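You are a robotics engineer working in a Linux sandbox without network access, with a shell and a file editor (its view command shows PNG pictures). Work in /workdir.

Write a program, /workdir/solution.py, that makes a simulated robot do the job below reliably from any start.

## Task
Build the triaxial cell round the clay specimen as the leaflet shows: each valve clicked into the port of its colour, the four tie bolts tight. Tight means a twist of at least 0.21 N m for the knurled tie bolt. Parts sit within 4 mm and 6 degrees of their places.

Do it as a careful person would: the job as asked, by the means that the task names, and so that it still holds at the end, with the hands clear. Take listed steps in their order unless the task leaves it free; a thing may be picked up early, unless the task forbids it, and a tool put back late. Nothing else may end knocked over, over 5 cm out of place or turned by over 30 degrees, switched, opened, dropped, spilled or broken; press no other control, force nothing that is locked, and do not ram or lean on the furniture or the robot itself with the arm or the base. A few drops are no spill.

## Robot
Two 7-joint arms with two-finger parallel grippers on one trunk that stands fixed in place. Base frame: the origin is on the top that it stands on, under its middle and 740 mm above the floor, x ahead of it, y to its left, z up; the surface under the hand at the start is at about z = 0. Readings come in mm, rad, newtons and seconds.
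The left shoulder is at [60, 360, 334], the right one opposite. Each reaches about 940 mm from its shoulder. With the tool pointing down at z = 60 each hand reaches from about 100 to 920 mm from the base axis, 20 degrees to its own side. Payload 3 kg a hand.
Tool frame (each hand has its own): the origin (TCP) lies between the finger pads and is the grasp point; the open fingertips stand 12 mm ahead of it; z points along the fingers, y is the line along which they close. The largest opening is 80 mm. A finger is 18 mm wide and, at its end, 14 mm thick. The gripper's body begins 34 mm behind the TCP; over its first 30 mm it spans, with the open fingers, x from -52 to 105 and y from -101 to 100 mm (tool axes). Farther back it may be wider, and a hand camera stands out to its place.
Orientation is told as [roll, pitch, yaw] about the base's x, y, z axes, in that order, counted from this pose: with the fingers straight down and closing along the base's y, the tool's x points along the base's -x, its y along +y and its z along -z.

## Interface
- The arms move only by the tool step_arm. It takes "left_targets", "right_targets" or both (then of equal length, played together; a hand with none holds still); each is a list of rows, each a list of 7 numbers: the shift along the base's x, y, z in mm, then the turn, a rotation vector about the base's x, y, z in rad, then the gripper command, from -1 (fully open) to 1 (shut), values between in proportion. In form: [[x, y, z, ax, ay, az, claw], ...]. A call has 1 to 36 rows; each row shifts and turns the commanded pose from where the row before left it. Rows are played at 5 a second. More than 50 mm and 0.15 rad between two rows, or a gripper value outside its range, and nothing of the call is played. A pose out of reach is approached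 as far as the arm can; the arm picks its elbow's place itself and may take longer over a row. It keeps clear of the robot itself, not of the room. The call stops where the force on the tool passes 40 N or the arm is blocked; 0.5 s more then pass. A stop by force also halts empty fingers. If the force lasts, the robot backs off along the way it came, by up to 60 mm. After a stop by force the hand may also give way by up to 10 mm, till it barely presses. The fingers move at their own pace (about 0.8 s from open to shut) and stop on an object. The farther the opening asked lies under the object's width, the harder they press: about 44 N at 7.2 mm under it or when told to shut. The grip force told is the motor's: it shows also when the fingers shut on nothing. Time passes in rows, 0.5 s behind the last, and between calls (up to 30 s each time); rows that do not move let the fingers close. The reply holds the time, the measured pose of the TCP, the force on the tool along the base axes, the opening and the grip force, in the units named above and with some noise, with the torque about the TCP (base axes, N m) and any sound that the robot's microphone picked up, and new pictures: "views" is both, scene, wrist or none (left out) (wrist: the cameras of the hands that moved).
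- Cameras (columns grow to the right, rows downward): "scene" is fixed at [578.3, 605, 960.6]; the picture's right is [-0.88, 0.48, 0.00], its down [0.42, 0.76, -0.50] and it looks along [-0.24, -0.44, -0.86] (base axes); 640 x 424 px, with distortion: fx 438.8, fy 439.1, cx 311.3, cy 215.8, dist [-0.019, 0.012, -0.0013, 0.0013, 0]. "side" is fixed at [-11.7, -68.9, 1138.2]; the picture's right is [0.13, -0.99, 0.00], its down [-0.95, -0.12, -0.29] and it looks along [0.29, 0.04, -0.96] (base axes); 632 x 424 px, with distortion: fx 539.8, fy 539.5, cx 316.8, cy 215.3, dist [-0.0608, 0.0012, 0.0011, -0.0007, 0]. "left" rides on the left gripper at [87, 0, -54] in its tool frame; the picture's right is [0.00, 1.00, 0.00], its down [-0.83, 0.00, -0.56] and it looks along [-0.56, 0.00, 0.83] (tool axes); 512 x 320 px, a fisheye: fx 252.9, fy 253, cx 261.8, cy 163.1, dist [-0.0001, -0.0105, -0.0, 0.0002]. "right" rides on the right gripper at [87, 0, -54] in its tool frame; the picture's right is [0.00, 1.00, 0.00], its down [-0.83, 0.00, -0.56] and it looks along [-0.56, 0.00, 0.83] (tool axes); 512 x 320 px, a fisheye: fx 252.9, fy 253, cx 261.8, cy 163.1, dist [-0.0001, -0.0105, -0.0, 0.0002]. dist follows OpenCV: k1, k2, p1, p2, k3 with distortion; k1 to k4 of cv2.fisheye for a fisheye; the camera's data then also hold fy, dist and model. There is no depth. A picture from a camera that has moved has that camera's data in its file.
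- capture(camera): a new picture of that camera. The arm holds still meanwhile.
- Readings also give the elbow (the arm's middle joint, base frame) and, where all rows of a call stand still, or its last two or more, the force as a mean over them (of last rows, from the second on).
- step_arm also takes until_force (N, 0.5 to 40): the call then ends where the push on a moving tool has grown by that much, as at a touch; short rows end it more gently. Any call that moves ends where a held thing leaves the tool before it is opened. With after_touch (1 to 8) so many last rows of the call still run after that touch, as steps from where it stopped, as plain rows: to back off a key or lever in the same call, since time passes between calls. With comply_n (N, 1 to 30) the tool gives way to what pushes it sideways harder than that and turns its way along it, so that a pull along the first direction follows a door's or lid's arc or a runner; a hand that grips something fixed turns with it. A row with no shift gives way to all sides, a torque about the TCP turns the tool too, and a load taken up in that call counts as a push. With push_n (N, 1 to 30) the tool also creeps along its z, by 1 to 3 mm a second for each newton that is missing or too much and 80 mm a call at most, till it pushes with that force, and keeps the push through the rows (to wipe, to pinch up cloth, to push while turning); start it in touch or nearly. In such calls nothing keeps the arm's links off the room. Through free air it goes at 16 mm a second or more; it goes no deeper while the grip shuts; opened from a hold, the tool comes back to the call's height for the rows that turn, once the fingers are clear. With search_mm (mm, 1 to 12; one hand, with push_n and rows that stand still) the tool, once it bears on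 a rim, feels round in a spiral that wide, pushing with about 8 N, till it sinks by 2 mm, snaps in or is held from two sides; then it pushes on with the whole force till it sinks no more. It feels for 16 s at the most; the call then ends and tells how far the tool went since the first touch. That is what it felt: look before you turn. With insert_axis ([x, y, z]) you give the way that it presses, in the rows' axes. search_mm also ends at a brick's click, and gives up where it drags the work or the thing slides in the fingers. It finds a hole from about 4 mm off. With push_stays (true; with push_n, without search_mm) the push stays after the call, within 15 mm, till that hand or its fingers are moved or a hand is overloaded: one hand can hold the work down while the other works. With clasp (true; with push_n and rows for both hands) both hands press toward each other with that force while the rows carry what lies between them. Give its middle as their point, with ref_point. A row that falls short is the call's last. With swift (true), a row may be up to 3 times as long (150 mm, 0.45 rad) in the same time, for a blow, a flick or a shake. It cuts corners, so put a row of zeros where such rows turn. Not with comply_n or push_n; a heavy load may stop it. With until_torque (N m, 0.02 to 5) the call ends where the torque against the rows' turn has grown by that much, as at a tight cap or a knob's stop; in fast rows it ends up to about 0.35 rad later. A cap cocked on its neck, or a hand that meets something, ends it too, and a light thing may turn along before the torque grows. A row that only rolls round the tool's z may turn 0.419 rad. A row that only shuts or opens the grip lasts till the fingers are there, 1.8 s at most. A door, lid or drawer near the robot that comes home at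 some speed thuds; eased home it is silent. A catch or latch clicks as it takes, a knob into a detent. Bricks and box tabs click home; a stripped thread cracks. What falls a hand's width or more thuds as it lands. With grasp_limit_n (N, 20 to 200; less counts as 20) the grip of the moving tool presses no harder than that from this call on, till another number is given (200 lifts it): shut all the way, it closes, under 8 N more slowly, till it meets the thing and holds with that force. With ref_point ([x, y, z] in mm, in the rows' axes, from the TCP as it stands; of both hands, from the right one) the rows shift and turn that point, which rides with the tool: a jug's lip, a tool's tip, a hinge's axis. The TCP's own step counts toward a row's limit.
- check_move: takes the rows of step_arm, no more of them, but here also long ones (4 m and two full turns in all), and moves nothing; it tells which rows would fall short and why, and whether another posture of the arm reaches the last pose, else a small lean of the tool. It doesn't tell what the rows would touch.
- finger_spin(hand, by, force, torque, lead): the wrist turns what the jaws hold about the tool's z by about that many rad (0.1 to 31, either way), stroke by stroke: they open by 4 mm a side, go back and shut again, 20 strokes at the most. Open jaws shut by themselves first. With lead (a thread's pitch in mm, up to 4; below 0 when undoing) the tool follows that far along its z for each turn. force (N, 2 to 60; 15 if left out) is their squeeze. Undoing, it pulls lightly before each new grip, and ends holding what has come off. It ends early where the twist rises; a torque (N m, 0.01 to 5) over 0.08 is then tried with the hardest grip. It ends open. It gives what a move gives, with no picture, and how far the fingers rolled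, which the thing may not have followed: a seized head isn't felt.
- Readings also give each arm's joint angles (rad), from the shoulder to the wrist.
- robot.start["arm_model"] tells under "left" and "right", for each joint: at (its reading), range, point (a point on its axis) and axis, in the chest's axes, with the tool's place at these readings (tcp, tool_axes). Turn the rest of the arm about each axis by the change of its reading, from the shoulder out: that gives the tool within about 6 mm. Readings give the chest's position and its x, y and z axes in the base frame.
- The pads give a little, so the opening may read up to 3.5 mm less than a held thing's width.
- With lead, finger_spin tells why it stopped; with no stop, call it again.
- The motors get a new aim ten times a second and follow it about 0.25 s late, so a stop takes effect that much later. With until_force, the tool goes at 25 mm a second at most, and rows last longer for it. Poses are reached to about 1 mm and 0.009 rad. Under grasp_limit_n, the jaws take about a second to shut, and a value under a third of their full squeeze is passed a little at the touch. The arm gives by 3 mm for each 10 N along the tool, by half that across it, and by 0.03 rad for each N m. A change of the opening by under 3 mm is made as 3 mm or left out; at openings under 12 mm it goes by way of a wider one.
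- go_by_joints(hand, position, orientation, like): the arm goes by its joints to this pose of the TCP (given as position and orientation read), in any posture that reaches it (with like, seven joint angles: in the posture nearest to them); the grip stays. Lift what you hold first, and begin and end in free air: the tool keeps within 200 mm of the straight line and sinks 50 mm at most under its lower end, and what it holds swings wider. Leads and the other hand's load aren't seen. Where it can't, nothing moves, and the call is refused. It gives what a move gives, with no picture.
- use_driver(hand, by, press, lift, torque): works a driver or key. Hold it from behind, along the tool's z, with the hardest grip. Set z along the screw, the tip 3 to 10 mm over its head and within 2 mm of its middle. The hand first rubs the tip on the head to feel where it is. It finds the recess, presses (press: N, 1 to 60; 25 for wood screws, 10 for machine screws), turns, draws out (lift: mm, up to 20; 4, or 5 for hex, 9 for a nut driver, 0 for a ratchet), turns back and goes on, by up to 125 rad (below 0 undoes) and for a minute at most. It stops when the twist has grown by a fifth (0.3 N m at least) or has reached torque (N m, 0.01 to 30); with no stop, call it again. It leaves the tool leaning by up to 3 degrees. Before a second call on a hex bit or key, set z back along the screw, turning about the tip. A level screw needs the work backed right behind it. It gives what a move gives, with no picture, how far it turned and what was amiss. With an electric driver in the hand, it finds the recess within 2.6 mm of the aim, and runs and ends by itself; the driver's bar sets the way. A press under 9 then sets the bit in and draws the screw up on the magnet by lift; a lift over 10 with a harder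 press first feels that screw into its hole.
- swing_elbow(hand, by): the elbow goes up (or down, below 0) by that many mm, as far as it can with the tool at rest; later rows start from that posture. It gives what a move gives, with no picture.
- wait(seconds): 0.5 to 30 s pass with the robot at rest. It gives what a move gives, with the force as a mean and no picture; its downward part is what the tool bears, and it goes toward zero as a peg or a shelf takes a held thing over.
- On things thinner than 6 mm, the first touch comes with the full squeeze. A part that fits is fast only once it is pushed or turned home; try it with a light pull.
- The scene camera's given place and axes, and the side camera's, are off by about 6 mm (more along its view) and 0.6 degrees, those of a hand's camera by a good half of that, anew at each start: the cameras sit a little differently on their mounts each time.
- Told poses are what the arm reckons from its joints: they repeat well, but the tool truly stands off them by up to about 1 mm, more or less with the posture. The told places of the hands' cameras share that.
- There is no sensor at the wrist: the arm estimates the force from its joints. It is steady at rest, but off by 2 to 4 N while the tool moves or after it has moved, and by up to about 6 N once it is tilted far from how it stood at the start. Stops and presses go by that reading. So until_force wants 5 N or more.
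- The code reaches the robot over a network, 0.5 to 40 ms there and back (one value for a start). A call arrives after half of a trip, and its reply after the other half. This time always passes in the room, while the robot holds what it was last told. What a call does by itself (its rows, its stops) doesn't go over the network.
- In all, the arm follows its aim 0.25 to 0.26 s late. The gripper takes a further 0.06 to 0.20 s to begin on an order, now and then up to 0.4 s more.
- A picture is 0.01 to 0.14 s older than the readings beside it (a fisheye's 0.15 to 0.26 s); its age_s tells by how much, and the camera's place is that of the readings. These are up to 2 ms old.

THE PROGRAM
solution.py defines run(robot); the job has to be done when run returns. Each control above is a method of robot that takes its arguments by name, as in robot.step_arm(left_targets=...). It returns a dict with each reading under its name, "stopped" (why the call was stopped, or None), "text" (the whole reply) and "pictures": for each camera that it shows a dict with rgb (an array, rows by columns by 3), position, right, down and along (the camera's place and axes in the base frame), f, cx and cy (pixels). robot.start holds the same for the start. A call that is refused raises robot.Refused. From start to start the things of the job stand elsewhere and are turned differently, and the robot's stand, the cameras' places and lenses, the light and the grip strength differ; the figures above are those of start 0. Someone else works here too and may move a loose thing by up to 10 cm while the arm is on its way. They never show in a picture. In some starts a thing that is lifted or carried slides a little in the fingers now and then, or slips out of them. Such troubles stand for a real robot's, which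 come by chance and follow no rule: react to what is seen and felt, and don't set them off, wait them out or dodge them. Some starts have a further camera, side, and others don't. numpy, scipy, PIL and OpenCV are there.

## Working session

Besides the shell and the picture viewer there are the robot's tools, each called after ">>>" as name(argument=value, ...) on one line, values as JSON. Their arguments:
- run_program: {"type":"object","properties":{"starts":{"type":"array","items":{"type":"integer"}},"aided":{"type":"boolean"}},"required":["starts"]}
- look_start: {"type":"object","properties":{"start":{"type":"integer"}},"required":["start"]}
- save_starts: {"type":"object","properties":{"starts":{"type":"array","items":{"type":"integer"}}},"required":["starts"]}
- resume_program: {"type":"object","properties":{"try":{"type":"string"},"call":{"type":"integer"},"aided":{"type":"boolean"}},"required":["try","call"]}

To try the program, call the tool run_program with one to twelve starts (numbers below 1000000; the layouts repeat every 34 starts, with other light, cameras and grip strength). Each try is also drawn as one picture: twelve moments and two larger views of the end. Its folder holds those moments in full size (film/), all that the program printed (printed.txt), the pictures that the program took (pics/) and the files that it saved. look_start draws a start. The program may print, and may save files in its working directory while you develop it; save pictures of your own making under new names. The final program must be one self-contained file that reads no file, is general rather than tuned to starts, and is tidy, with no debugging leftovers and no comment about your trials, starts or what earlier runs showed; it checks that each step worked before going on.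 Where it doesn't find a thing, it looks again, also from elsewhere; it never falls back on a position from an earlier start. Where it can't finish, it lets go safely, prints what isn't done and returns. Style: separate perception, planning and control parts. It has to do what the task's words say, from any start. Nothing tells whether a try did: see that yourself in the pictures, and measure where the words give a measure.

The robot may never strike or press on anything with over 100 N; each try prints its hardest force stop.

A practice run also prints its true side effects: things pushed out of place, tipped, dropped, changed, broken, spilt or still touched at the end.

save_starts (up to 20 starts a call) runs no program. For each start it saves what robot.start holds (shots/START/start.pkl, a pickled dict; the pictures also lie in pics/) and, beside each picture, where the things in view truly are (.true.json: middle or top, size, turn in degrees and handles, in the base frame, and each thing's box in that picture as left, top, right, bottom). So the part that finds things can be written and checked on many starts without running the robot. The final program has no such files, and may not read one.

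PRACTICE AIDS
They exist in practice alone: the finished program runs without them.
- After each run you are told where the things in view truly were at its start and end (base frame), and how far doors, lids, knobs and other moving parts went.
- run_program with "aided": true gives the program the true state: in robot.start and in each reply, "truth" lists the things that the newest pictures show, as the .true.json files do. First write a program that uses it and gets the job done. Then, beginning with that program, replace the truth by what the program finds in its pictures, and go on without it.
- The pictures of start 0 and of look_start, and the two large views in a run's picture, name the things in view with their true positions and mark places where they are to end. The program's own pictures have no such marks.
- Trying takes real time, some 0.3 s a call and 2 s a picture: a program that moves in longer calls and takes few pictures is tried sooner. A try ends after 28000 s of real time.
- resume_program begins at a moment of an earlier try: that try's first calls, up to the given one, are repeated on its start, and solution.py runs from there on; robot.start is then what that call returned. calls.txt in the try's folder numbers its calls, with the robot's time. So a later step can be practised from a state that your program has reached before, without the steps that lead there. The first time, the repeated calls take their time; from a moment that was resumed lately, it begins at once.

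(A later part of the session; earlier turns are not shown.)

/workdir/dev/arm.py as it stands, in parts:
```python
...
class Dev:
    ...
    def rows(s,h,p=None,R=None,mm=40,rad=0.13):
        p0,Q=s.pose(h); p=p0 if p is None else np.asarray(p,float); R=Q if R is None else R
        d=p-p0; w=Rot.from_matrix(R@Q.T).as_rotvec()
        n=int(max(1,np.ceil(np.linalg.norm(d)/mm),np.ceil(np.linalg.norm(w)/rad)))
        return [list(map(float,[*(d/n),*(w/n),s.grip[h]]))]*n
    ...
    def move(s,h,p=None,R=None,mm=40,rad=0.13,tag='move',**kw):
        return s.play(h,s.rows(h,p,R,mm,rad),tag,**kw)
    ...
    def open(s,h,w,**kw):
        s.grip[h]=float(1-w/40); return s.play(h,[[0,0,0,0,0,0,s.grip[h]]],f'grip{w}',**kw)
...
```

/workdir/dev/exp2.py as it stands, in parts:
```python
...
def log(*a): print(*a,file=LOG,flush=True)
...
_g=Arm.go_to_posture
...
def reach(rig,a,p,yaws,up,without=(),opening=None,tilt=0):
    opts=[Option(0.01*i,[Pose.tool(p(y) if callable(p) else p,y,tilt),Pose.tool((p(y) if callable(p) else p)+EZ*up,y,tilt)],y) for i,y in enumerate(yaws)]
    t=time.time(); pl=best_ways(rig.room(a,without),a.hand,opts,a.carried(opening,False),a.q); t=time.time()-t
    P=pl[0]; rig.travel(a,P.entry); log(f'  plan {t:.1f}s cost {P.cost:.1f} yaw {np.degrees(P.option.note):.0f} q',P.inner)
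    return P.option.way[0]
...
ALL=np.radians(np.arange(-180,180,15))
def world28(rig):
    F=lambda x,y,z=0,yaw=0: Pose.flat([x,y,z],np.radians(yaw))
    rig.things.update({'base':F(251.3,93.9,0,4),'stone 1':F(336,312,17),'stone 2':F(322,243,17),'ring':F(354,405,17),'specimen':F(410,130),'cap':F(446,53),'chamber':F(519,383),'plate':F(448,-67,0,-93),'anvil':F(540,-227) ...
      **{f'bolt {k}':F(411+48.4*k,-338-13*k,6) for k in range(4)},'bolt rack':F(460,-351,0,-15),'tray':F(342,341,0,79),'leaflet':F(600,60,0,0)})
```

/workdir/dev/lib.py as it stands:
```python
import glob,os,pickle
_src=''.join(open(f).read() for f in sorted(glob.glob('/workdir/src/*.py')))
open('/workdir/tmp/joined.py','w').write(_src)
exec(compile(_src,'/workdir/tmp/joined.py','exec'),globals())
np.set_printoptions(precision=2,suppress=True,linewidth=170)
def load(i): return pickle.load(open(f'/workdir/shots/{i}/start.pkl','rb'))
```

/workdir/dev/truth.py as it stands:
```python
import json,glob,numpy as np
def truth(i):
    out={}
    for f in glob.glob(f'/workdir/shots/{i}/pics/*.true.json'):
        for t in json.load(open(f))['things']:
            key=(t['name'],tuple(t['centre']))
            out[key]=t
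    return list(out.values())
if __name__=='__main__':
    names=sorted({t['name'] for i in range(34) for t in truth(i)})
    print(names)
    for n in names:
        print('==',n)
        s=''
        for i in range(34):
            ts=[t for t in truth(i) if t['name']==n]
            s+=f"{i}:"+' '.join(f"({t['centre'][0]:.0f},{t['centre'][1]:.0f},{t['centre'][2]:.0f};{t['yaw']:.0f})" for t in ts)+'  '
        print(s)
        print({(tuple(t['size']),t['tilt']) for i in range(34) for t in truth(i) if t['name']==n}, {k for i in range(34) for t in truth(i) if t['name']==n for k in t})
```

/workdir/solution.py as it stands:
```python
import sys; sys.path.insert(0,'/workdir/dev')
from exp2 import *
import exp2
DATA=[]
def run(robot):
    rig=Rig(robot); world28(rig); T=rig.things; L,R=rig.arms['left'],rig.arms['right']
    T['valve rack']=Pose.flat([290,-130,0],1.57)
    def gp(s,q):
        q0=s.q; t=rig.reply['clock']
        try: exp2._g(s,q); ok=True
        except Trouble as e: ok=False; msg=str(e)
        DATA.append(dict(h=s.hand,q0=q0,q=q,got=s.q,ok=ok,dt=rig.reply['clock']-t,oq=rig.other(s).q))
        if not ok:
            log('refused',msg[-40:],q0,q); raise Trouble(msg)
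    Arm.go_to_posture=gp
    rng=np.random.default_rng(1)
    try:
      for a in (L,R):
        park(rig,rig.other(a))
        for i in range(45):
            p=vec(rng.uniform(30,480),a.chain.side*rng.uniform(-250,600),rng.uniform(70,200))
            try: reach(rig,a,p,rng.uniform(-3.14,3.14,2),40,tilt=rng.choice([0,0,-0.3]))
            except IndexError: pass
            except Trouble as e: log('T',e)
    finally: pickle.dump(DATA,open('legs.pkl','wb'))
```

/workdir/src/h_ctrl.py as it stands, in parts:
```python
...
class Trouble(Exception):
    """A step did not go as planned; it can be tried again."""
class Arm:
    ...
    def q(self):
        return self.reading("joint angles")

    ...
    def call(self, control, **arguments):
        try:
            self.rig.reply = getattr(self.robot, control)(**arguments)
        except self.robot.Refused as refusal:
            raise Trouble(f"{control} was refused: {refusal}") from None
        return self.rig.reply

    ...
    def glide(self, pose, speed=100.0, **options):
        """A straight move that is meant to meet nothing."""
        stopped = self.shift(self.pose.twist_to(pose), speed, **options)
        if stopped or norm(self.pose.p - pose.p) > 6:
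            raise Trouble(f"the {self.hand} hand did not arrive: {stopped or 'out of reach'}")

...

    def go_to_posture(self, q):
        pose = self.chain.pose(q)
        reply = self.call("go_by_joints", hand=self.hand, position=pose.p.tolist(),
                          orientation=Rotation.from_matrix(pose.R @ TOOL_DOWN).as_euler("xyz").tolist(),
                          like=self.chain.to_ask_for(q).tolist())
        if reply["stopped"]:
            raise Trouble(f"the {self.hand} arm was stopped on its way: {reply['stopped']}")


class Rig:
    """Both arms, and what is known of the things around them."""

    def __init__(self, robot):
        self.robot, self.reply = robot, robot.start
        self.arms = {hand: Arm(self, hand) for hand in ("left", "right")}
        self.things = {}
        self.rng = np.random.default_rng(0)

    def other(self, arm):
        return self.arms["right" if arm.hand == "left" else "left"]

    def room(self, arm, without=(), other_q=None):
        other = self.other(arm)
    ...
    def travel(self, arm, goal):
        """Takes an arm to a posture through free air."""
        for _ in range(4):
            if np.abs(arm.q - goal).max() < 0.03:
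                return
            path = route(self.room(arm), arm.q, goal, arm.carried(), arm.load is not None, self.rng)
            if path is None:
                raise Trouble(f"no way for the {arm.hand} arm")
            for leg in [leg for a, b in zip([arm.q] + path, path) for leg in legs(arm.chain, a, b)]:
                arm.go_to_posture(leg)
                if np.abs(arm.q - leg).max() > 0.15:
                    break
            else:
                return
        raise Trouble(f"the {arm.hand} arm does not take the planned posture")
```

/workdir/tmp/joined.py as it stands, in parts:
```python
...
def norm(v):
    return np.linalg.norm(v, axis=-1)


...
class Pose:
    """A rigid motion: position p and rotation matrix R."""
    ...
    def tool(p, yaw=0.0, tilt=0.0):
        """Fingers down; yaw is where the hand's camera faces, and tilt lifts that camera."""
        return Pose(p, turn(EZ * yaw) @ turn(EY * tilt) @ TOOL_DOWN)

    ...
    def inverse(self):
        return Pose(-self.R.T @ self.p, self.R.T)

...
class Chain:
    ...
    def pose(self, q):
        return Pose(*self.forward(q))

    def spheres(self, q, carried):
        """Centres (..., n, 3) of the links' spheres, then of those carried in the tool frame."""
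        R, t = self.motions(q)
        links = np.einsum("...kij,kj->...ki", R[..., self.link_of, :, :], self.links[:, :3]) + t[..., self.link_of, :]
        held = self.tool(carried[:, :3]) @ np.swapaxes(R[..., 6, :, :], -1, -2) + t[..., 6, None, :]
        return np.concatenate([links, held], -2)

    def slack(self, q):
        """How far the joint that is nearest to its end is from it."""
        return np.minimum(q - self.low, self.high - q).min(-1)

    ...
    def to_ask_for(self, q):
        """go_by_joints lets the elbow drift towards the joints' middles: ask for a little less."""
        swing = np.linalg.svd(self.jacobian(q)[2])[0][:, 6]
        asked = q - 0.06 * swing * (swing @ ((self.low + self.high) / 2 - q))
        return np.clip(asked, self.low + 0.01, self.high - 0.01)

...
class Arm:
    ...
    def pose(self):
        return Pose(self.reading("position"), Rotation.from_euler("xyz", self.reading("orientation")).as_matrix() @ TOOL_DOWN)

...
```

```bash
cd /workdir && cat src/a_head.py src/b_geom.py src/c_parts.py; echo ------; cat runs/008_start28/solution.py 2>/dev/null; ls runs/008_start28; cat runs/008_start28/log.txt | cut -c1-260 | tail -40
```

```text
"""Build the triaxial cell round the clay specimen, in the leaflet's order.

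The file has five parts: the parts' dimensions and plain geometry, perception,
planning, control, and the job itself.  Lengths are in mm, angles in rad.
"""
import itertools
from collections import namedtuple

import cv2
import numpy as np
from scipy import ndimage
from scipy.optimize import least_squares
from scipy.sparse.csgraph import dijkstra
from scipy.spatial.distance import cdist
from scipy.spatial.transform import Rotation

# ============================================================================
# Geometry
# ============================================================================

EX, EY, EZ = np.eye(3)
TOOL_DOWN = np.diag([-1.0, 1.0, -1.0])


def vec(*values):
    return np.hstack(values).astype(float)


def unit(v):
    return v / np.maximum(np.linalg.norm(v, axis=-1, keepdims=True), 1e-12)


def dot(a, b):
    return np.sum(a * b, axis=-1)


def norm(v):
    return np.linalg.norm(v, axis=-1)


def wrap(angle, period=2 * np.pi):
    return (angle + period / 2) % period - period / 2


def turn(rotvec):
    return Rotation.from_rotvec(np.asarray(rotvec, float)).as_matrix()


def rotvec_of(matrix):
    return Rotation.from_matrix(matrix).as_rotvec()


def heading(angle):
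    return np.stack([np.cos(angle), np.sin(angle), np.zeros_like(angle)], -1)


def bearing(v):
    return np.arctan2(v[..., 1], v[..., 0])


def across(axis):
    """Two unit vectors square to an axis and to each other."""
    first = unit(np.cross(EY if abs(axis[1]) < 0.9 else EX, axis))
    return first, np.cross(axis, first)


def angle_between(a, b):
    return np.arctan2(norm(np.cross(a, b)), dot(a, b))


def turn_onto(a, b):
    """The smallest rotation that takes direction a to direction b."""
    return turn(unit(np.cross(a, b)) * angle_between(a, b))


class Pose:
    """A rigid motion: position p and rotation matrix R."""

    def __init__(self, p=(0, 0, 0), R=np.eye(3)):
        self.p, self.R = np.array(p, float), np.array(R, float)

    @staticmethod
    def flat(p, yaw=0.0):
        return Pose(p, turn(EZ * yaw))

    @staticmethod
    def tool(p, yaw=0.0, tilt=0.0):
        """Fingers down; yaw is where the hand's camera faces, and tilt lifts that camera."""
        return Pose(p, turn(EZ * yaw) @ turn(EY * tilt) @ TOOL_DOWN)

    def __mul__(self, other):
        return Pose(self(other.p), self.R @ other.R)

    def __call__(self, points):
        return np.asarray(points, float) @ self.R.T + self.p

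    def inverse(self):
        return Pose(-self.R.T @ self.p, self.R.T)

    def shifted(self, by):
        return Pose(self.p + by, self.R)

    def nudged(self, twist):
        """Shifted by twist[:3] and turned about its origin by twist[3:], in outer axes."""
        return Pose(self.p + twist[:3], turn(twist[3:]) @ self.R)

    def twist_to(self, other):
        return vec(other.p - self.p, rotvec_of(other.R @ self.R.T))

    @property
    def axis(self):
        return self.R[:, 2]

    @property
    def yaw(self):
        return bearing(self.R[:, 0])


class Solid(namedtuple("Solid", "pose half rounding")):
    """A box whose outline is grown by a rounding radius: a block or a cylinder."""

    @staticmethod
    def block(x, y, z):
        low, high = np.array([x, y, z], float).T
        return Solid(Pose((low + high) / 2), (high - low) / 2, 0.0)

    @staticmethod
    def cylinder(radius, bottom, top):
        return Solid(Pose([0, 0, (bottom + top) / 2]), vec(0, 0, (top - bottom) / 2), radius)

    def at(self, pose):
        return self._replace(pose=pose * self.pose)

    def distance(self, points):
        d = np.abs((points - self.pose.p) @ self.pose.R) - self.half
        x, y, z = d[..., 0], d[..., 1], d[..., 2]
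        flat = np.hypot(np.maximum(x, 0), np.maximum(y, 0)) + np.minimum(np.maximum(x, y), 0) - self.rounding
        return np.hypot(np.maximum(flat, 0), np.maximum(z, 0)) + np.minimum(np.maximum(flat, z), 0)


# ============================================================================
# The parts.  Each has its origin in the middle of its underside and z upward.
# ============================================================================

COLOURS = ("red", "blue", "green", "yellow")
DECK = 22.0
SPIGOT_TOP = 33.0
PEDESTAL_TOP = 44.0
PORTS = np.array([[x, -92.0, DECK] for x in (-57, -19, 19, 57)])
BOLT_HOLES = np.array([[x, y, 0.0] for x, y in ((-44, -44), (44, 44), (44, -44), (-44, 44))])
PLATE_FACE = 18.0

# Round parts as (radius, bottom, top) sections.
TURNED = {
    "valve": [(4, 0, 12), (8, 12, 32), (10, 32, 47)],
    "ring": [(46.5, 0, 5)],
    "stone": [(19, 0, 6.4)],
    "specimen": [(19, 0, 76)],
    "cap": [(19, 0, 21)],
    "chamber": [(46, 0, 140)],
    "bolt": [(4, 0, 167), (14, 167, 191)],
    "piston": [(6, 0, 115)],
    "anvil": [(13, 0, 22)],
}
SHAPES = {kind: [Solid.cylinder(*s) for s in sections] for kind, sections in TURNED.items()}
SHAPES.update({
    "base": [Solid.block((-75, 75), (-113, 63), (0, DECK)), Solid.cylinder(39, 0, SPIGOT_TOP),
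             Solid.cylinder(19, 0, PEDESTAL_TOP)],
    "plate": [Solid.block((-57, 57), (-57, 57), (0, PLATE_FACE)), Solid.cylinder(16, 0, 46)],
    "tray": [Solid.block((-125, 125), (-50, 50), (0, 8))],
    "valve rack": [Solid.block((-90, 90), (-20, 20), (0, 30))],
    "bolt rack": [Solid.block((-125, 125), (-30, 30), (0, 50))],
    "leaflet": [Solid.block((0, 310), (-220, 220), (-250, 0)).at(Pose(R=turn(-EY * 0.96)))],
})


def kind_of(name):
    """'valve red' is a valve and 'stone 2' a stone."""
    return name if name in SHAPES else name.split()[0]


------
import sys; sys.path.insert(0,'/workdir/dev')
from exp2 import *
def run(robot):
  try:
    rig=Rig(robot); world28(rig); T=rig.things; L,R=rig.arms['left'],rig.arms['right']; A=T['base'].p
    park(rig,R); a=L
    def pick(a,name,p,yaws,w,force,up=60,without=()):
        a.set_opening(w); g=reach(rig,a,p,yaws,up,(name,'tray',*without),w); shot(a,name+' pre'); a.glide(g,50); a.settle(g); a.set_opening(0,force); note(a,name+' grip')
        a.load=name; a.held=a.pose.inverse()*T.pop(name); a.glide(g.shifted(EZ*up),50); note(a,'lifted')
    def over(a,z,yaws=ALL,up=40,xy=None,without=None):
        h=a.held; xy=A if xy is None else xy
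        g=reach(rig,a,lambda y: vec(xy[:2],z)-Pose.tool([0,0,0],y).R@h.p,yaws,up,tuple(T) if without is None else without); g2=g.shifted(EZ*8); a.glide(g2,50); a.settle(g2); shot(a,a.load+' over'); return g
    def drop(a,w,up=50):
        T[a.load]=a.pose*a.held; a.load=None; a.set_opening(w); a.glide(a.pose.shifted(EZ*up),50)
    c=T['ring'].p
    pick(L,'ring',lambda y: vec(c[:2],30)-42.5*heading(np.array(y+np.pi/2)),np.radians([-11,169]),22,30)
    over(L,31); L.feel(-14*EZ,6,5); note(L,'ring down'); shot(L,'ring down'); drop(L,16); shot(L,'ring after'); show(L,'seal ring')
    for name,zg,zp,f,tn in (('stone 1',30,44,30,'porous stone'),('specimen',62,50.4,20,'clay specimen'),('stone 2',30,126.4,30,'porous stone'),('cap',16,132.8,30,'specimen top cap')):
        pick(L,name,vec(T[name].p[:2],zg),ALL,55,f); over(L,zp); L.feel(-14*EZ,6,5); note(L,name+' down'); drop(L,55); show(L,tn)
    c=T['chamber'].p
    pick(L,'chamber',lambda y: vec(c[:2],134)-42.5*heading(np.array(y+np.pi/2)),ALL,20,200)
    over(L,27,up=150); L.feel(-16*EZ,6,5); note(L,'chamber down'); drop(L,16); shot(L,'chamber after'); show(L,'clear chamber','seal ring')
    park(rig,L)
    pick(R,'plate',vec(T['plate'].p[:2],35),np.radians([-93,-3,87,177]),50,200)
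    over(R,161,np.radians([4,94,184,-86])); R.feel(-20*EZ,6,5); note(R,'plate down'); drop(R,50); shot(R,'plate after'); show(R,'top plate','clear chamber')
    log('calls before bolts',robot._n)
  finally: save()
calls.txt
film
film.png
log.txt
pics
printed.txt
shots.pkl
solution.py
  plan 0.0s cost 0.3 yaw -57 q [-0.49 -0.48 -0.5   2.24 -0.23  1.34  0.12]
   gj err [-0.06  0.    0.06 -0.   -0.    0.    0.  ] 
  plan 0.0s cost 2.1 yaw 169 q [ 1.52  1.29 -1.24  2.79  1.79  1.19  1.68]
ring grip p=[361.8, 446.5, 29.4] F=[-1.7, -1.2, 1.2] Tz=0.21 w=6.8 g=29.1 
lifted p=[361.9, 446.8, 90.5] F=[-2.4, -2.3, -0.7] Tz=-0.17 w=6.8 g=29.1 
   gj err [ 0.02 -0.1  -0.   -0.01 -0.07  0.08  0.05] 
   gj err [ 0.14  0.   -0.13 -0.    0.03 -0.   -0.02] 
  plan 0.3s cost 1.3 yaw -15 q [ 1.    0.22  0.03  2.83 -0.06  0.1   0.82]
ring down p=[240.6, 53.2, 45.3] F=[-2.0, 0.3, -1.0] Tz=0.03 w=6.8 g=29.5 @ 10 (left hand): touch
   TRUE seal ring [251.0, 93.0, 25.0] 74.0 0 [22.0, 27.0]
   gj err [-0.01 -0.02  0.02  0.03 -0.09  0.02  0.11] 
  plan 0.4s cost 2.3 yaw -180 q [-0.11  0.41  0.47  2.6   2.32 -0.25  1.14]
stone 1 grip p=[336.2, 312.1, 29.6] F=[-2.6, -1.0, -0.4] Tz=0.1 w=36.2 g=30.0 
lifted p=[335.6, 312.1, 90.0] F=[-2.2, -2.8, -3.0] Tz=-0.07 w=36.0 g=30.2 
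```

View /workdir/shots/28/pics/000_scene.png

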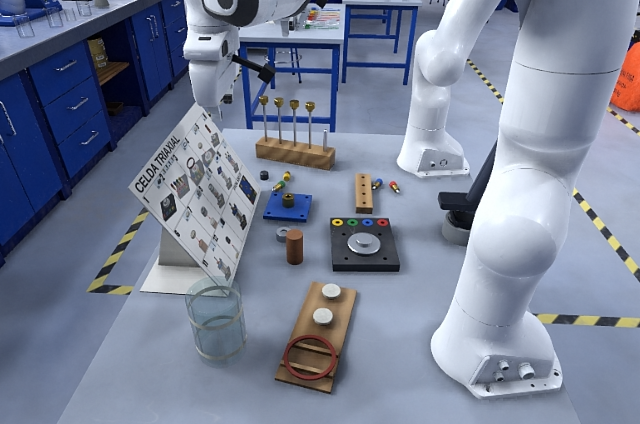

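View /workdir/tmp/leaf.png

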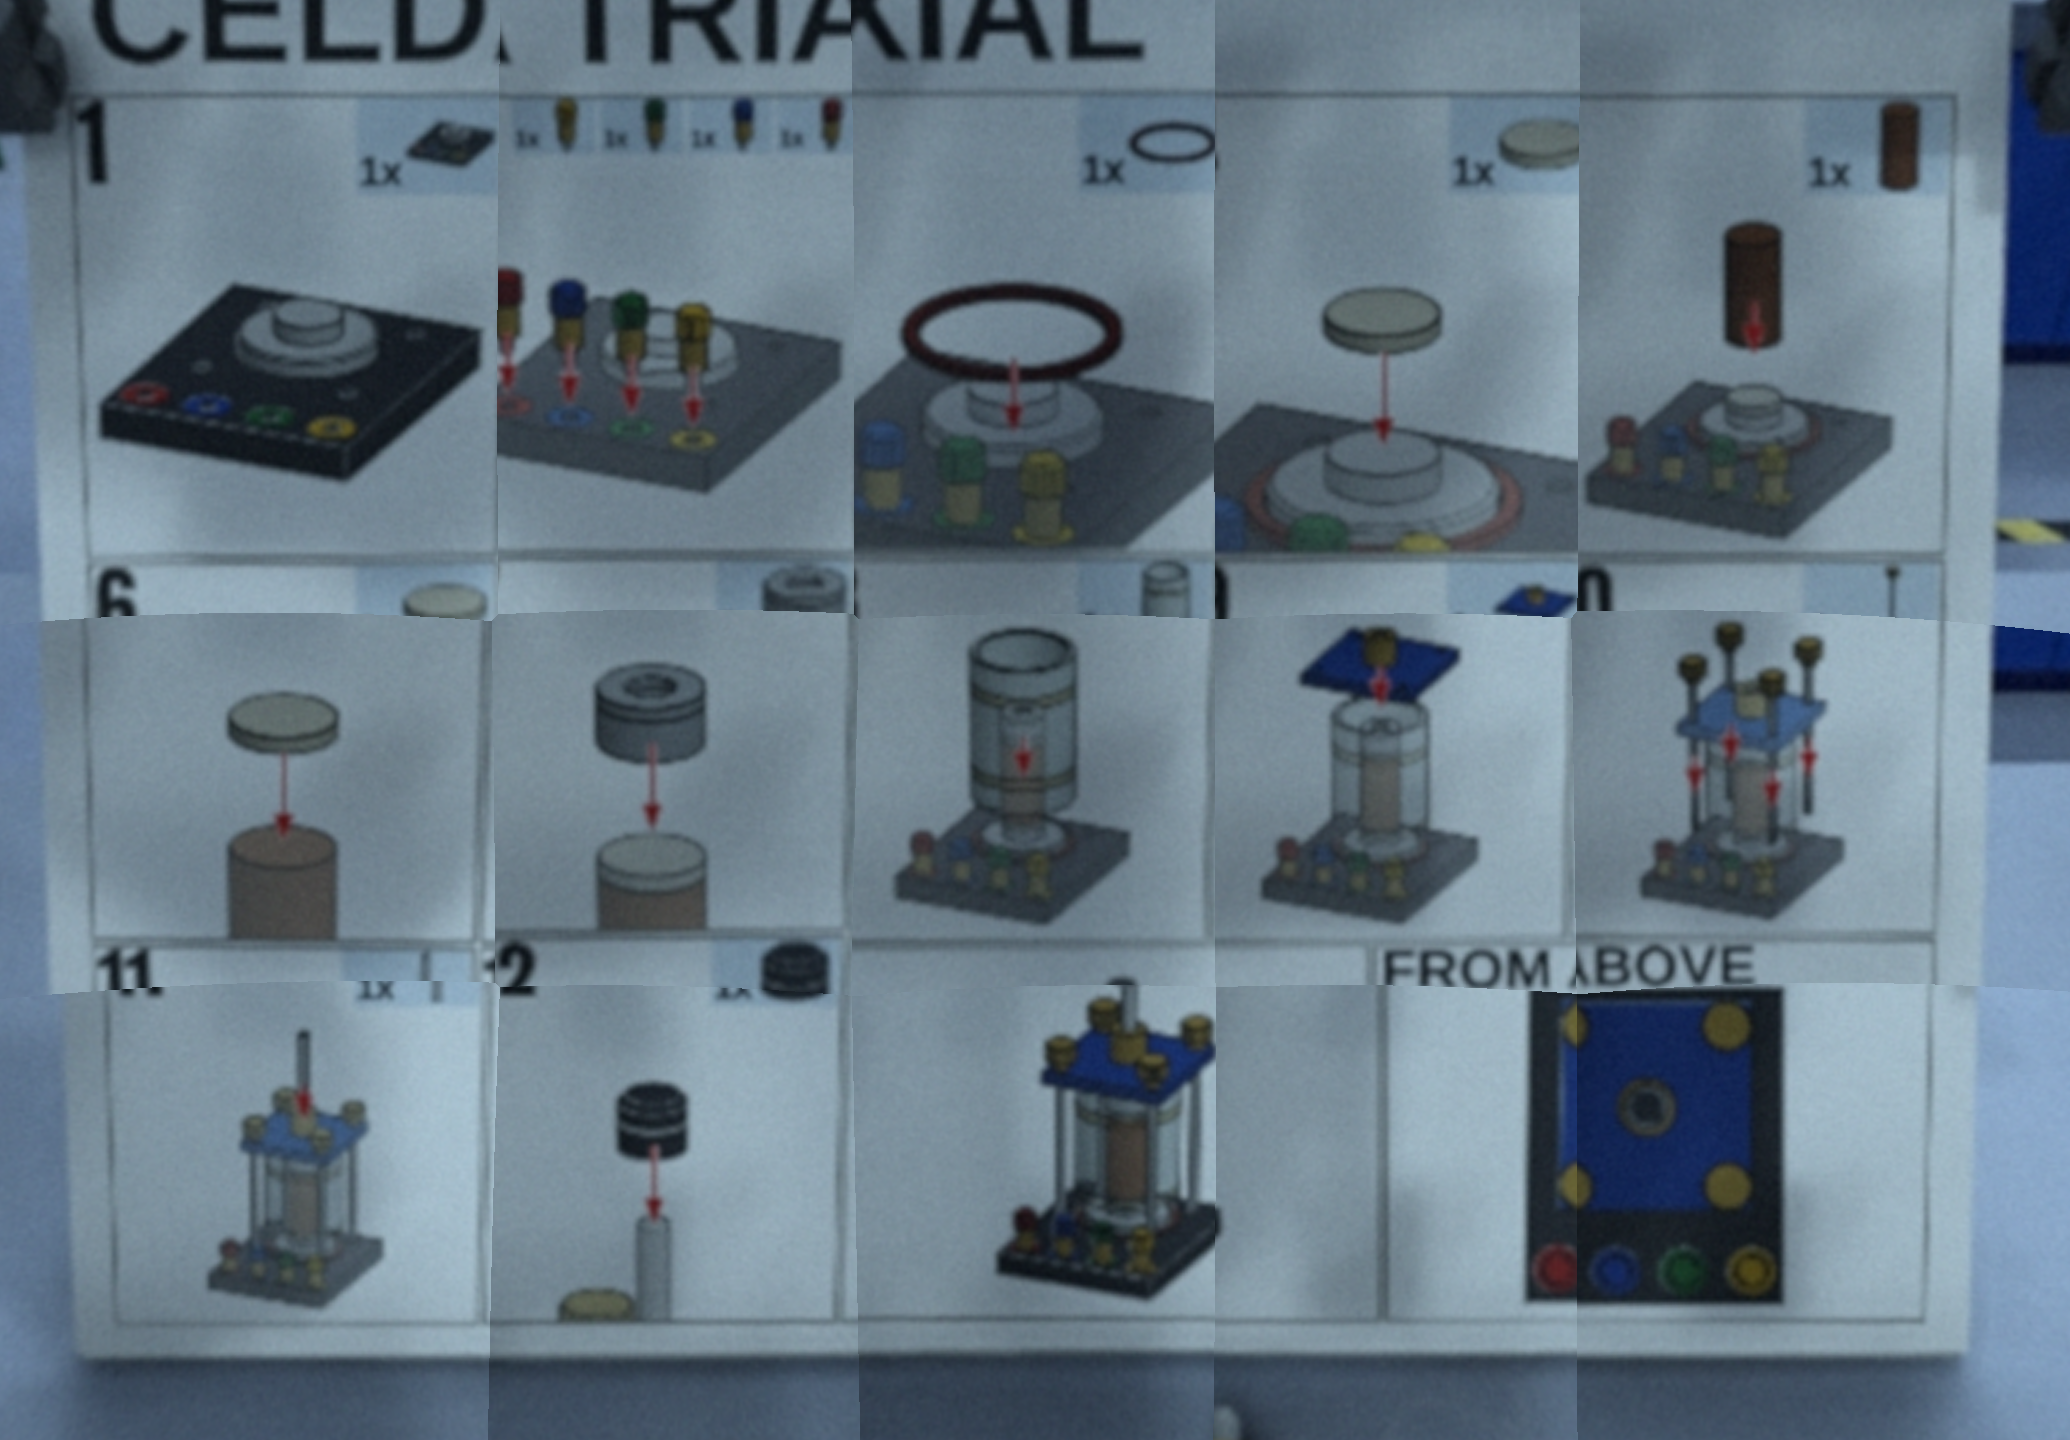

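```bash
cd /workdir && python3 - <<'E'
import sys; sys.path.insert(0,'dev')
from truth import truth
for t in truth(28): print({k:v for k,v in t.items() if k not in('box',)})
E
cat runs/008_start28/printed.txt | tail -12; cat runs/008_start28/calls.txt | tail -5 | cut -c1-250; cat runs/009_start28/solution.py
```

```text
{'name': 'cell base', 'centre': [253.0, 69.0, 22.0], 'size': [150.0, 176.0, 44.0], 'yaw': 4.0, 'tilt': 0, 'foot_top_z': [0.0, 44.0]}
{'name': 'porous stone', 'centre': [336.0, 312.0, 20.0], 'size': [38.0, 38.0, 6.0], 'yaw': -101.0, 'tilt': 0, 'foot_top_z': [17.0, 24.0]}
{'name': 'porous stone', 'centre': [322.0, 243.0, 20.0], 'size': [38.0, 38.0, 6.0], 'yaw': -101.0, 'tilt': 0, 'foot_top_z': [17.0, 24.0]}
{'name': 'clay specimen', 'centre': [410.0, 130.0, 38.0], 'size': [38.0, 38.0, 76.0], 'yaw': 143.0, 'tilt': 0, 'foot_top_z': [0.0, 76.0]}
{'name': 'specimen top cap', 'centre': [446.0, 53.0, 11.0], 'size': [38.0, 38.0, 21.0], 'yaw': -131.0, 'tilt': 0, 'foot_top_z': [0.0, 21.0]}
{'name': 'seal ring', 'centre': [354.0, 405.0, 20.0], 'size': [93.0, 93.0, 5.0], 'yaw': -101.0, 'tilt': 0, 'foot_top_z': [17.0, 22.0]}
{'name': 'clear chamber', 'centre': [519.0, 383.0, 70.0], 'size': [92.0, 92.0, 140.0], 'yaw': 89.0, 'tilt': 0, 'foot_top_z': [0.0, 140.0]}
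{'name': 'top plate', 'centre': [448.0, -67.0, 23.0], 'size': [114.0, 114.0, 46.0], 'yaw': -93.0, 'tilt': 0, 'foot_top_z': [0.0, 46.0]}
{'name': 'loading piston', 'centre': [363.0, -325.0, 64.0], 'size': [12.0, 12.0, 115.0], 'yaw': -105.0, 'tilt': 0, 'foot_top_z': [6.0, 121.0]}
{'name': 'piston anvil', 'centre': [540.0, -227.0, 11.0], 'size': [26.0, 26.0, 22.0], 'yaw': -155.0, 'tilt': 0, 'foot_top_z': [0.0, 22.0]}
{'name': 'red valve', 'centre': [152.0, -191.0, 9.0], 'size': [20.0, 20.0, 47.0], 'yaw': -177.0, 'tilt': 85, 'foot_top_z': [-5.0, 23.0]}
{'name': 'blue valve', 'centre': [205.0, -203.0, 9.0], 'size': [20.0, 20.0, 47.0], 'yaw': -11.0, 'tilt': 85, 'foot_top_z': [-5.0, 23.0]}
{'name': 'green valve', 'centre': [491.0, -168.0, 9.0], 'size': [20.0, 20.0, 47.0], 'yaw': -29.0, 'tilt': 85, 'foot_top_z': [-7.0, 25.0]}
{'name': 'yellow valve', 'centre': [472.0, -237.0, 9.0], 'size': [20.0, 20.0, 47.0], 'yaw': -16.0, 'tilt': 85, 'foot_top_z': [-5.0, 23.0]}
{'name': 'knurled tie bolt', 'centre': [411.0, -338.0, 102.0], 'size': [28.0, 28.0, 191.0], 'yaw': -105.0, 'tilt': 0, 'foot_top_z': [6.0, 197.0]}
{'name': 'knurled tie bolt', 'centre': [460.0, -351.0, 102.0], 'size': [28.0, 28.0, 191.0], 'yaw': -105.0, 'tilt': 0, 'foot_top_z': [6.0, 197.0]}
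    arm.go_to_posture(leg)
    ~~~~~~~~~~~~~~~~~^^^^^
  File "/workdir/dev/exp2.py", line 19, in gp
    _g(s,q); e=np.abs(s.q-q).max()
    ~~^^^^^
  File "/workdir/tmp/joined.py", line 672, in go_to_posture
    reply = self.call("go_by_joints", hand=self.hand, position=pose.p.tolist(),
                      orientation=Rotation.from_matrix(pose.R @ TOOL_DOWN).as_euler("xyz").tolist(),
                      like=self.chain.to_ask_for(q).tolist())
  File "/workdir/tmp/joined.py", line 629, in call
    raise Trouble(f"{control} was refused: {refusal}") from None
lib.Trouble: go_by_joints was refused: it found no way there; nothing moved
35 51.5 s wait
36 51.5 s capture
37 53.4 s step_arm
38 54.8 s step_arm
39 56.7 s step_arm
import sys; sys.path.insert(0,'/workdir/dev')
from exp2 import *
import exp2
DATA=[]
def run(robot):
    rig=Rig(robot); world28(rig); T=rig.things; L,R=rig.arms['left'],rig.arms['right']
    T['valve rack']=Pose.flat([290,-130,0],1.57)
    def gp(s,q):
        q0=s.q; t=rig.reply['clock']
        try: exp2._g(s,q); ok=True
        except Trouble as e: ok=False; msg=str(e)
        DATA.append(dict(h=s.hand,q0=q0,q=q,got=s.q,ok=ok,dt=rig.reply['clock']-t,oq=rig.other(s).q))
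        if not ok:
            log('refused',msg[-40:],q0,q); raise Trouble(msg)
    Arm.go_to_posture=gp
    rng=np.random.default_rng(1)
    try:
      for a in (L,R):
        park(rig,rig.other(a))
        for i in range(45):
            p=vec(rng.uniform(30,480),a.chain.side*rng.uniform(-250,600),rng.uniform(70,200))
            try: reach(rig,a,p,rng.uniform(-3.14,3.14,2),40,tilt=rng.choice([0,0,-0.3]))
            except IndexError: pass
            except Trouble as e: log('T',e)
    finally: pickle.dump(DATA,open('legs.pkl','wb'))
```

```bash
cd /workdir && cat > solution.py <<'E'
import sys; sys.path.insert(0,'/workdir/dev')
from exp2 import *
import exp2
def run(robot):
    st=robot.start
    if 'arm_model' not in st: st['arm_model']=load(28)['arm_model']; log('no model')
    rig=Rig(robot); world28(rig); T=rig.things; L,R=rig.arms['left'],rig.arms['right']; A=T['base'].p
    a=L; a.asked_opening=0; a.load='stone 1'; a.held=a.pose.inverse()*T.pop('stone 1')
    log(a.q,a.pose.p)
    def gp(s,q):
        q0=s.q
        try: exp2._g(s,q); log('ok',q0,q,s.chain.pose(q).p,s.q-q)
        except Trouble as e:
            log('refused',q0,q,s.chain.pose(q).p, s.chain.slack(q))
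            if np.abs(q-q0).max()<0.1: raise
            gp(s,(q0+q)/2); gp(s,q)
    Arm.go_to_posture=gp
    h=a.held
    g=reach(rig,a,lambda y: vec(A[:2],44)-Pose.tool([0,0,0],y).R@h.p,ALL,40,tuple(T))
E
```

```text
(no output)
```

>>> resume_program(try="008_start28", call=39, aided=true)

```text
start 28: the program ran to its end; ended at 63 s after 6 calls; force stops 0; side effects: wj stone0 is still touched; picture: runs/010_start28/film.png
truly, at the start (base frame, mm): cell base middle [253.0, 69.0, 22.0], turned 4.0 degrees; porous stone middle [336.0, 312.0, 20.0], turned -101.0 degrees; porous stone middle [322.0, 243.0, 20.0], turned -101.0 degrees; clay specimen middle [410.0, 130.0, 38.0], turned 143.0 degrees; specimen top cap middle [446.0, 53.0, 11.0], turned -131.0 degrees; seal ring middle [354.0, 405.0, 20.0], turned -101.0 degrees; clear chamber middle [519.0, 383.0, 70.0], turned 89.0 degrees; top plate middle [448.0, -67.0, 23.0], turned -93.0 degrees; loading piston middle [363.0, -325.0, 64.0], turned -105.0 degrees; piston anvil middle [540.0, -227.0, 11.0], turned -155.0 degrees; red valve middle [152.0, -191.0, 9.0], turned -177.0 degrees; blue valve middle [205.0, -203.0, 9.0], turned -11.0 degrees; green valve middle [491.0, -168.0, 9.0], turned -29.0 degrees; yellow valve middle [472.0, -237.0, 9.0], turned -16.0 degrees; knurled tie bolt middle [411.0, -338.0, 102.0], turned -105.0 degrees; knurled tie bolt middle [460.0, -351.0, 102.0], turned -105.0 degrees
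truly, at the end (base frame, mm): cell base middle [253.0, 69.0, 22.0], turned 4.0 degrees; porous stone middle [252.0, 93.0, 148.0], turned 48.0 degrees; porous stone middle [322.0, 243.0, 20.0], turned -101.0 degrees; clay specimen middle [410.0, 130.0, 38.0], turned 143.0 degrees; specimen top cap middle [446.0, 53.0, 11.0], turned -131.0 degrees; seal ring middle [251.0, 93.0, 25.0], turned 74.0 degrees; clear chamber middle [519.0, 383.0, 70.0], turned 89.0 degrees; top plate middle [448.0, -67.0, 23.0], turned -93.0 degrees; loading piston middle [363.0, -325.0, 64.0], turned -105.0 degrees; piston anvil middle [540.0, -227.0, 11.0], turned -155.0 degrees; red valve middle [152.0, -191.0, 9.0], turned -177.0 degrees; blue valve middle [205.0, -203.0, 9.0], turned -11.0 degrees; green valve middle [491.0, -168.0, 9.0], turned -29.0 degrees; yellow valve middle [472.0, -237.0, 9.0], turned -16.0 degrees; knurled tie bolt middle [411.0, -338.0, 102.0], turned -105.0 degrees; knurled tie bolt middle [460.0, -351.0, 102.0], turned -105.0 degrees
```

```bash
cd /workdir && cat runs/010_start28/log.txt
```

```text
[-0.56  0.3   0.89  2.6   2.55 -0.41  0.85] [335.4 312.1  90.3]
refused [-0.56  0.3   0.89  2.6   2.55 -0.41  0.85] [-0.37 -0.32  1.12  2.72  1.86  0.31  0.24] [419.46 121.69 197.89] 0.3176328788855032
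refused [-0.56  0.3   0.89  2.6   2.55 -0.41  0.85] [-0.47 -0.01  1.    2.66  2.21 -0.05  0.55] [426.06 236.45 145.25] 0.3797514394427517
ok [-0.56  0.3   0.89  2.6   2.55 -0.41  0.85] [-0.51  0.14  0.94  2.63  2.38 -0.23  0.7 ] [390.08 283.54 113.04] [ 0.01  0.   -0.01  0.   -0.01 -0.    0.02]
ok [-0.5   0.15  0.94  2.63  2.37 -0.24  0.72] [-0.47 -0.01  1.    2.66  2.21 -0.05  0.55] [426.06 236.45 145.25] [-0.06 -0.    0.06 -0.    0.02  0.   -0.03]
ok [-0.53 -0.01  1.06  2.65  2.23 -0.05  0.52] [-0.37 -0.32  1.12  2.72  1.86  0.31  0.24] [419.46 121.69 197.89] [ 0.    0.   -0.   -0.    0.01 -0.01 -0.01]
ok [-0.37 -0.32  1.12  2.72  1.87  0.3   0.23] [-0.19 -0.94  1.36  2.84  1.17  1.03 -0.37] [251.83  93.9  157.3 ] [ 0.01  0.02 -0.01  0.   -0.01 -0.02  0.  ]
  plan 0.2s cost 1.6 yaw -30 q [-0.3  -0.88  1.54  2.83  1.3   0.93 -0.43]
```

```bash
cd /workdir && python3 - <<'E'
import re
s=open('src/h_ctrl.py').read()
old=s[s.index("    def go_to_posture(self, q):"):s.index("class Rig:")]
new='''    def go_to_posture(self, q):
        """A straight joint move.  One that is refused is made in halves, a short one by rows."""
        pose = self.chain.pose(q)
        try:
            reply = self.call("go_by_joints", hand=self.hand, position=pose.p.tolist(),
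                              orientation=Rotation.from_matrix(pose.R @ TOOL_DOWN).as_euler("xyz").tolist(),
                              like=self.chain.to_ask_for(q).tolist())
        except Trouble:
            if np.abs(q - self.q).max() < 0.12:
                return self.glide(pose)
            self.go_to_posture((self.q + q) / 2)
            return self.go_to_posture(q)
        if reply["stopped"]:
            raise Trouble(f"the {self.hand} arm was stopped on its way: {reply['stopped']}")

    def distance_from(self, q):
        """How far any part of the arm is from where it would be in posture q."""
        here, there = self.chain.spheres(np.array([self.q, q]), self.chain.hand)
        return norm(here - there).max()


'''
s=s.replace(old,new)
s=s.replace("if np.abs(arm.q - goal).max() < 0.03:","if arm.distance_from(goal) < 3:").replace("if np.abs(arm.q - leg).max() > 0.15:","if arm.distance_from(leg) > 30:")
open('src/h_ctrl.py','w').write(s)
E
cp runs/008_start28/solution.py solution.py; sed -i "s/log('calls before bolts',robot._n)/pickle.dump(T,open('T.pkl','wb'))/" solution.py
```

```text
(no output)
```

>>> run_program(starts=[28], aided=true)

```text
start 28: the program ran to its end; ended at 204 s after 159 calls; force stops 1, the hardest at 40 N; side effects: none; picture: runs/011_start28/film.png
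truly, at the start (base frame, mm): cell base middle [253.0, 69.0, 22.0], turned 4.0 degrees; porous stone middle [336.0, 312.0, 20.0], turned -101.0 degrees; porous stone middle [322.0, 243.0, 20.0], turned -101.0 degrees; clay specimen middle [410.0, 130.0, 38.0], turned 143.0 degrees; specimen top cap middle [446.0, 53.0, 11.0], turned -131.0 degrees; seal ring middle [354.0, 405.0, 20.0], turned -101.0 degrees; clear chamber middle [519.0, 383.0, 70.0], turned 89.0 degrees; top plate middle [448.0, -67.0, 23.0], turned -93.0 degrees; loading piston middle [363.0, -325.0, 64.0], turned -105.0 degrees; piston anvil middle [540.0, -227.0, 11.0], turned -155.0 degrees; red valve middle [152.0, -191.0, 9.0], turned -177.0 degrees; blue valve middle [205.0, -203.0, 9.0], turned -11.0 degrees; green valve middle [491.0, -168.0, 9.0], turned -29.0 degrees; yellow valve middle [472.0, -237.0, 9.0], turned -16.0 degrees; knurled tie bolt middle [411.0, -338.0, 102.0], turned -105.0 degrees; knurled tie bolt middle [460.0, -351.0, 102.0], turned -105.0 degrees
truly, at the end (base frame, mm): cell base middle [253.0, 69.0, 22.0], turned 4.0 degrees; porous stone middle [251.0, 93.0, 47.0], turned 94.0 degrees; porous stone middle [251.0, 93.0, 130.0], turned 109.0 degrees; clay specimen middle [252.0, 95.0, 88.0], turned 113.0 degrees; specimen top cap middle [251.0, 94.0, 143.0], turned -146.0 degrees; seal ring middle [251.0, 93.0, 25.0], turned 75.0 degrees; clear chamber middle [252.0, 94.0, 97.0], turned 30.0 degrees; top plate middle [251.0, 94.0, 184.0], turned -87.0 degrees; loading piston middle [363.0, -325.0, 64.0], turned -105.0 degrees; piston anvil middle [540.0, -227.0, 11.0], turned -155.0 degrees; red valve middle [152.0, -191.0, 9.0], turned -177.0 degrees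; blue valve middle [205.0, -203.0, 9.0], turned -11.0 degrees; green valve middle [491.0, -168.0, 9.0], turned -29.0 degrees; yellow valve middle [472.0, -237.0, 9.0], turned -16.0 degrees; knurled tie bolt middle [411.0, -338.0, 102.0], turned -105.0 degrees; knurled tie bolt middle [460.0, -351.0, 102.0], turned -105.0 degrees
```

```bash
cd /workdir && cut -c1-330 runs/011_start28/log.txt | grep -v "gj err"; tail -3 runs/011_start28/calls.txt; cd dev; python3 sheet.py 011 "[3,4,7,10,12,14,18,20,21,24,25,26]" 3 1; python3 - <<'E'
import pickle
S=pickle.load(open('/workdir/runs/011_start28/shots.pkl','rb')); print([(i,s['tag']) for i,s in enumerate(S)])
E
```

```text
  plan 0.0s cost 0.3 yaw -57 q [-0.49 -0.48 -0.5   2.24 -0.23  1.34  0.12]
  plan 0.0s cost 2.1 yaw 169 q [ 1.52  1.29 -1.24  2.79  1.79  1.19  1.68]
ring grip p=[362.4, 447.0, 29.8] F=[-3.2, -0.9, -1.4] Tz=0.12 w=6.8 g=29.6 
lifted p=[362.5, 447.4, 90.4] F=[-3.4, -2.1, -2.8] Tz=-0.08 w=6.8 g=29.4 
  plan 0.2s cost 1.3 yaw -15 q [ 1.    0.22  0.03  2.83 -0.06  0.1   0.82]
ring down p=[240.5, 52.7, 45.4] F=[-2.6, -0.6, -1.5] Tz=-0.03 w=6.8 g=29.7 stops so far: 1, the hardest at 40 N | @ 9 (left hand): the force on the tool passed its limit at 40 N (the readings are from after the stop); the commanded pose is now the measured one
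   TRUE seal ring [251.0, 93.0, 25.0] 75.0 0 [22.0, 27.0]
  plan 0.4s cost 2.3 yaw -180 q [-0.11  0.41  0.47  2.6   2.32 -0.25  1.14]
stone 1 grip p=[336.0, 312.2, 29.6] F=[-0.9, -0.7, -0.9] Tz=0.06 w=36.2 g=29.7 stops so far: 1, the hardest at 40 N
lifted p=[336.4, 311.9, 90.7] F=[-1.6, 0.6, -2.2] Tz=-0.12 w=36.0 g=29.7 stops so far: 1, the hardest at 40 N
  plan 0.4s cost 1.9 yaw 15 q [-0.64 -0.59  1.93  2.79  1.37  0.56  0.27]
stone 1 down p=[250.6, 93.4, 56.7] F=[-8.3, 2.0, 13.1] Tz=0.17 w=36.0 g=30.4 stops so far: 1, the hardest at 40 N | @ 11 (left hand): touch
   TRUE porous stone [251.0, 93.0, 47.0] 94.0 0 [44.0, 51.0]
   TRUE porous stone [322.0, 243.0, 20.0] -101.0 0 [17.0, 24.0]
  plan 0.1s cost 0.6 yaw -60 q [ 0.26  0.26  0.27  2.64 -0.26  0.26 -0.28]
specimen grip p=[410.3, 129.9, 61.4] F=[-2.7, 0.1, -1.8] Tz=-0.03 w=38.0 g=19.1 stops so far: 1, the hardest at 40 N
lifted p=[409.6, 129.3, 122.8] F=[-1.4, -1.2, -3.0] Tz=-0.09 w=38.0 g=19.3 stops so far: 1, the hardest at 40 N
  plan 0.1s cost 1.4 yaw -90 q [-0.2  -0.37  1.37  2.89  0.86  0.48 -1.22]
specimen down p=[251.6, 94.3, 111.7] F=[-2.6, -1.4, 0.1] Tz=0.06 w=38.0 g=19.3 stops so far: 1, the hardest at 40 N | @ 11 (left hand): touch
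   TRUE clay specimen [251.0, 95.0, 88.0] 113.0 0 [50.0, 127.0]
  plan 0.5s cost 2.2 yaw 0 q [ 0.12  0.42  0.49  2.58  2.32 -0.27 -1.77]
stone 2 grip p=[322.2, 242.8, 30.0] F=[-3.4, 0.4, -1.1] Tz=0.18 w=36.0 g=29.7 stops so far: 1, the hardest at 40 N
lifted p=[322.0, 242.9, 90.4] F=[-0.9, -0.6, -1.9] Tz=-0.13 w=36.0 g=30.0 stops so far: 1, the hardest at 40 N
  plan 0.1s cost 1.5 yaw -150 q [-0.22 -0.86  1.42  2.85  1.19  0.94 -2.47]
stone 2 down p=[250.8, 93.5, 139.3] F=[-2.4, -0.9, -0.6] Tz=0.07 w=36.0 g=29.9 stops so far: 1, the hardest at 40 N | @ 10 (left hand): touch
   TRUE porous stone [251.0, 93.0, 47.0] 94.0 0 [44.0, 50.0]
   TRUE porous stone [251.0, 93.0, 130.0] 109.0 0 [126.0, 133.0]
  plan 0.1s cost 0.6 yaw -165 q [ 0.47  0.51  0.16  2.37 -0.28  0.28 -2.  ]
cap grip p=[445.5, 53.2, 16.1] F=[-2.8, 0.3, -0.7] Tz=0.04 w=37.2 g=30.3 stops so far: 1, the hardest at 40 N
lifted p=[446.5, 53.7, 76.3] F=[-2.1, -1.8, -2.6] Tz=-0.18 w=37.0 g=30.0 stops so far: 1, the hardest at 40 N
  plan 0.1s cost 1.4 yaw -180 q [-0.09 -0.65  1.26  2.88  0.98  0.76 -2.86]
cap down p=[251.2, 93.3, 148.9] F=[-1.3, -0.2, 0.2] Tz=-0.09 w=37.2 g=30.3 stops so far: 1, the hardest at 40 N | @ 11 (left hand): touch
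   TRUE specimen top cap [251.0, 94.0, 143.0] -146.0 0 [133.0, 154.0]
  plan 0.1s cost 0.4 yaw -180 q [-0.3   0.12  0.16  2.52 -0.04  0.5  -3.26]
chamber grip p=[519.5, 425.1, 133.8] F=[-1.7, 0.9, 1.0] Tz=-0.03 w=7.2 g=38.3 stops so far: 1, the hardest at 40 N
lifted p=[518.1, 425.5, 194.2] F=[-3.7, -1.2, -4.6] Tz=-0.21 w=7.2 g=37.6 stops so far: 1, the hardest at 40 N
  plan 0.2s cost 1.5 yaw 120 q [ 0.57 -0.32  0.3   2.92  0.18  0.53 -3.49]
chamber down p=[287.6, 115.0, 161.2] F=[-2.0, 0.0, -2.7] Tz=-0.08 w=7.2 g=38.2 stops so far: 1, the hardest at 40 N | @ 11 (left hand): touch
   TRUE seal ring [251.0, 93.0, 25.0] 75.0 0 [22.0, 27.0]
   TRUE clear chamber [252.0, 94.0, 97.0] 30.0 0 [27.0, 167.0]
  plan 0.0s cost 1.4 yaw 57 q [-0.7  -0.44 -0.32  2.24 -0.14  1.32  0.04]
  plan 0.0s cost 0.5 yaw -3 q [ 0.41  0.45  0.19  2.41 -0.28  0.31  0.9 ]
plate grip p=[448.0, -66.9, 35.2] F=[0.6, 0.6, 0.6] Tz=-0.05 w=32.0 g=38.2 stops so far: 1, the hardest at 40 N
lifted p=[448.0, -67.4, 95.3] F=[-0.7, -0.7, -7.0] Tz=-0.08 w=32.0 g=37.7 stops so far: 1, the hardest at 40 N
  plan 0.0s cost 0.3 yaw 4 q [ 0.56  0.05  0.61  2.41 -0.05  0.69  1.14]
plate down p=[251.3, 94.1, 196.4] F=[0.8, -1.2, -3.6] Tz=-0.03 w=32.0 g=37.9 stops so far: 1, the hardest at 40 N | @ 12 (right hand): touch
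   TRUE clear chamber [252.0, 94.0, 97.0] 30.0 0 [27.0, 167.0]
   TRUE top plate [251.0, 94.0, 184.0] -87.0 0 [161.0, 207.0]
154 203.3 s capture
155 204.3 s wait
156 204.3 s capture
[(0, 'ring pre'), (1, 'ring over'), (2, 'ring down'), (3, 'ring after'), (4, 'truth'), (5, 'stone 1 pre'), (6, 'stone 1 over'), (7, 'truth'), (8, 'specimen pre'), (9, 'specimen over'), (10, 'truth'), (11, 'stone 2 pre'), (12, 'stone 2 over'), (13, 'truth'), (14, 'cap pre'), (15, 'cap over'), (16, 'truth'), (17, 'chamber pre'), (18, 'chamber over'), (19, 'chamber after'), (20, 'truth'), (21, 'plate pre'), (22, 'plate over'), (23, 'plate after'), (24, 'truth')]Traceback (most recent call last):
  File "/workdir/dev/sheet.py", line 16, in <module>
    sheet([S[i]['pic']['rgb'][:,:,::-1] for i in idx],int(sys.argv[3]) if len(sys.argv)>3 else 3,sc=float(sys.argv[4]) if len(sys.argv)>4 else 1,tags=[f"{i} {S[i]['tag']}" for i in idx])
           ~^^^
IndexError: list index out of range
```

```bash
cd /workdir/dev; python3 sheet.py 011 "[1,3,5,6,9,12,15,17,18,21,22,23]" 3 1
```

```text
(no output)
```

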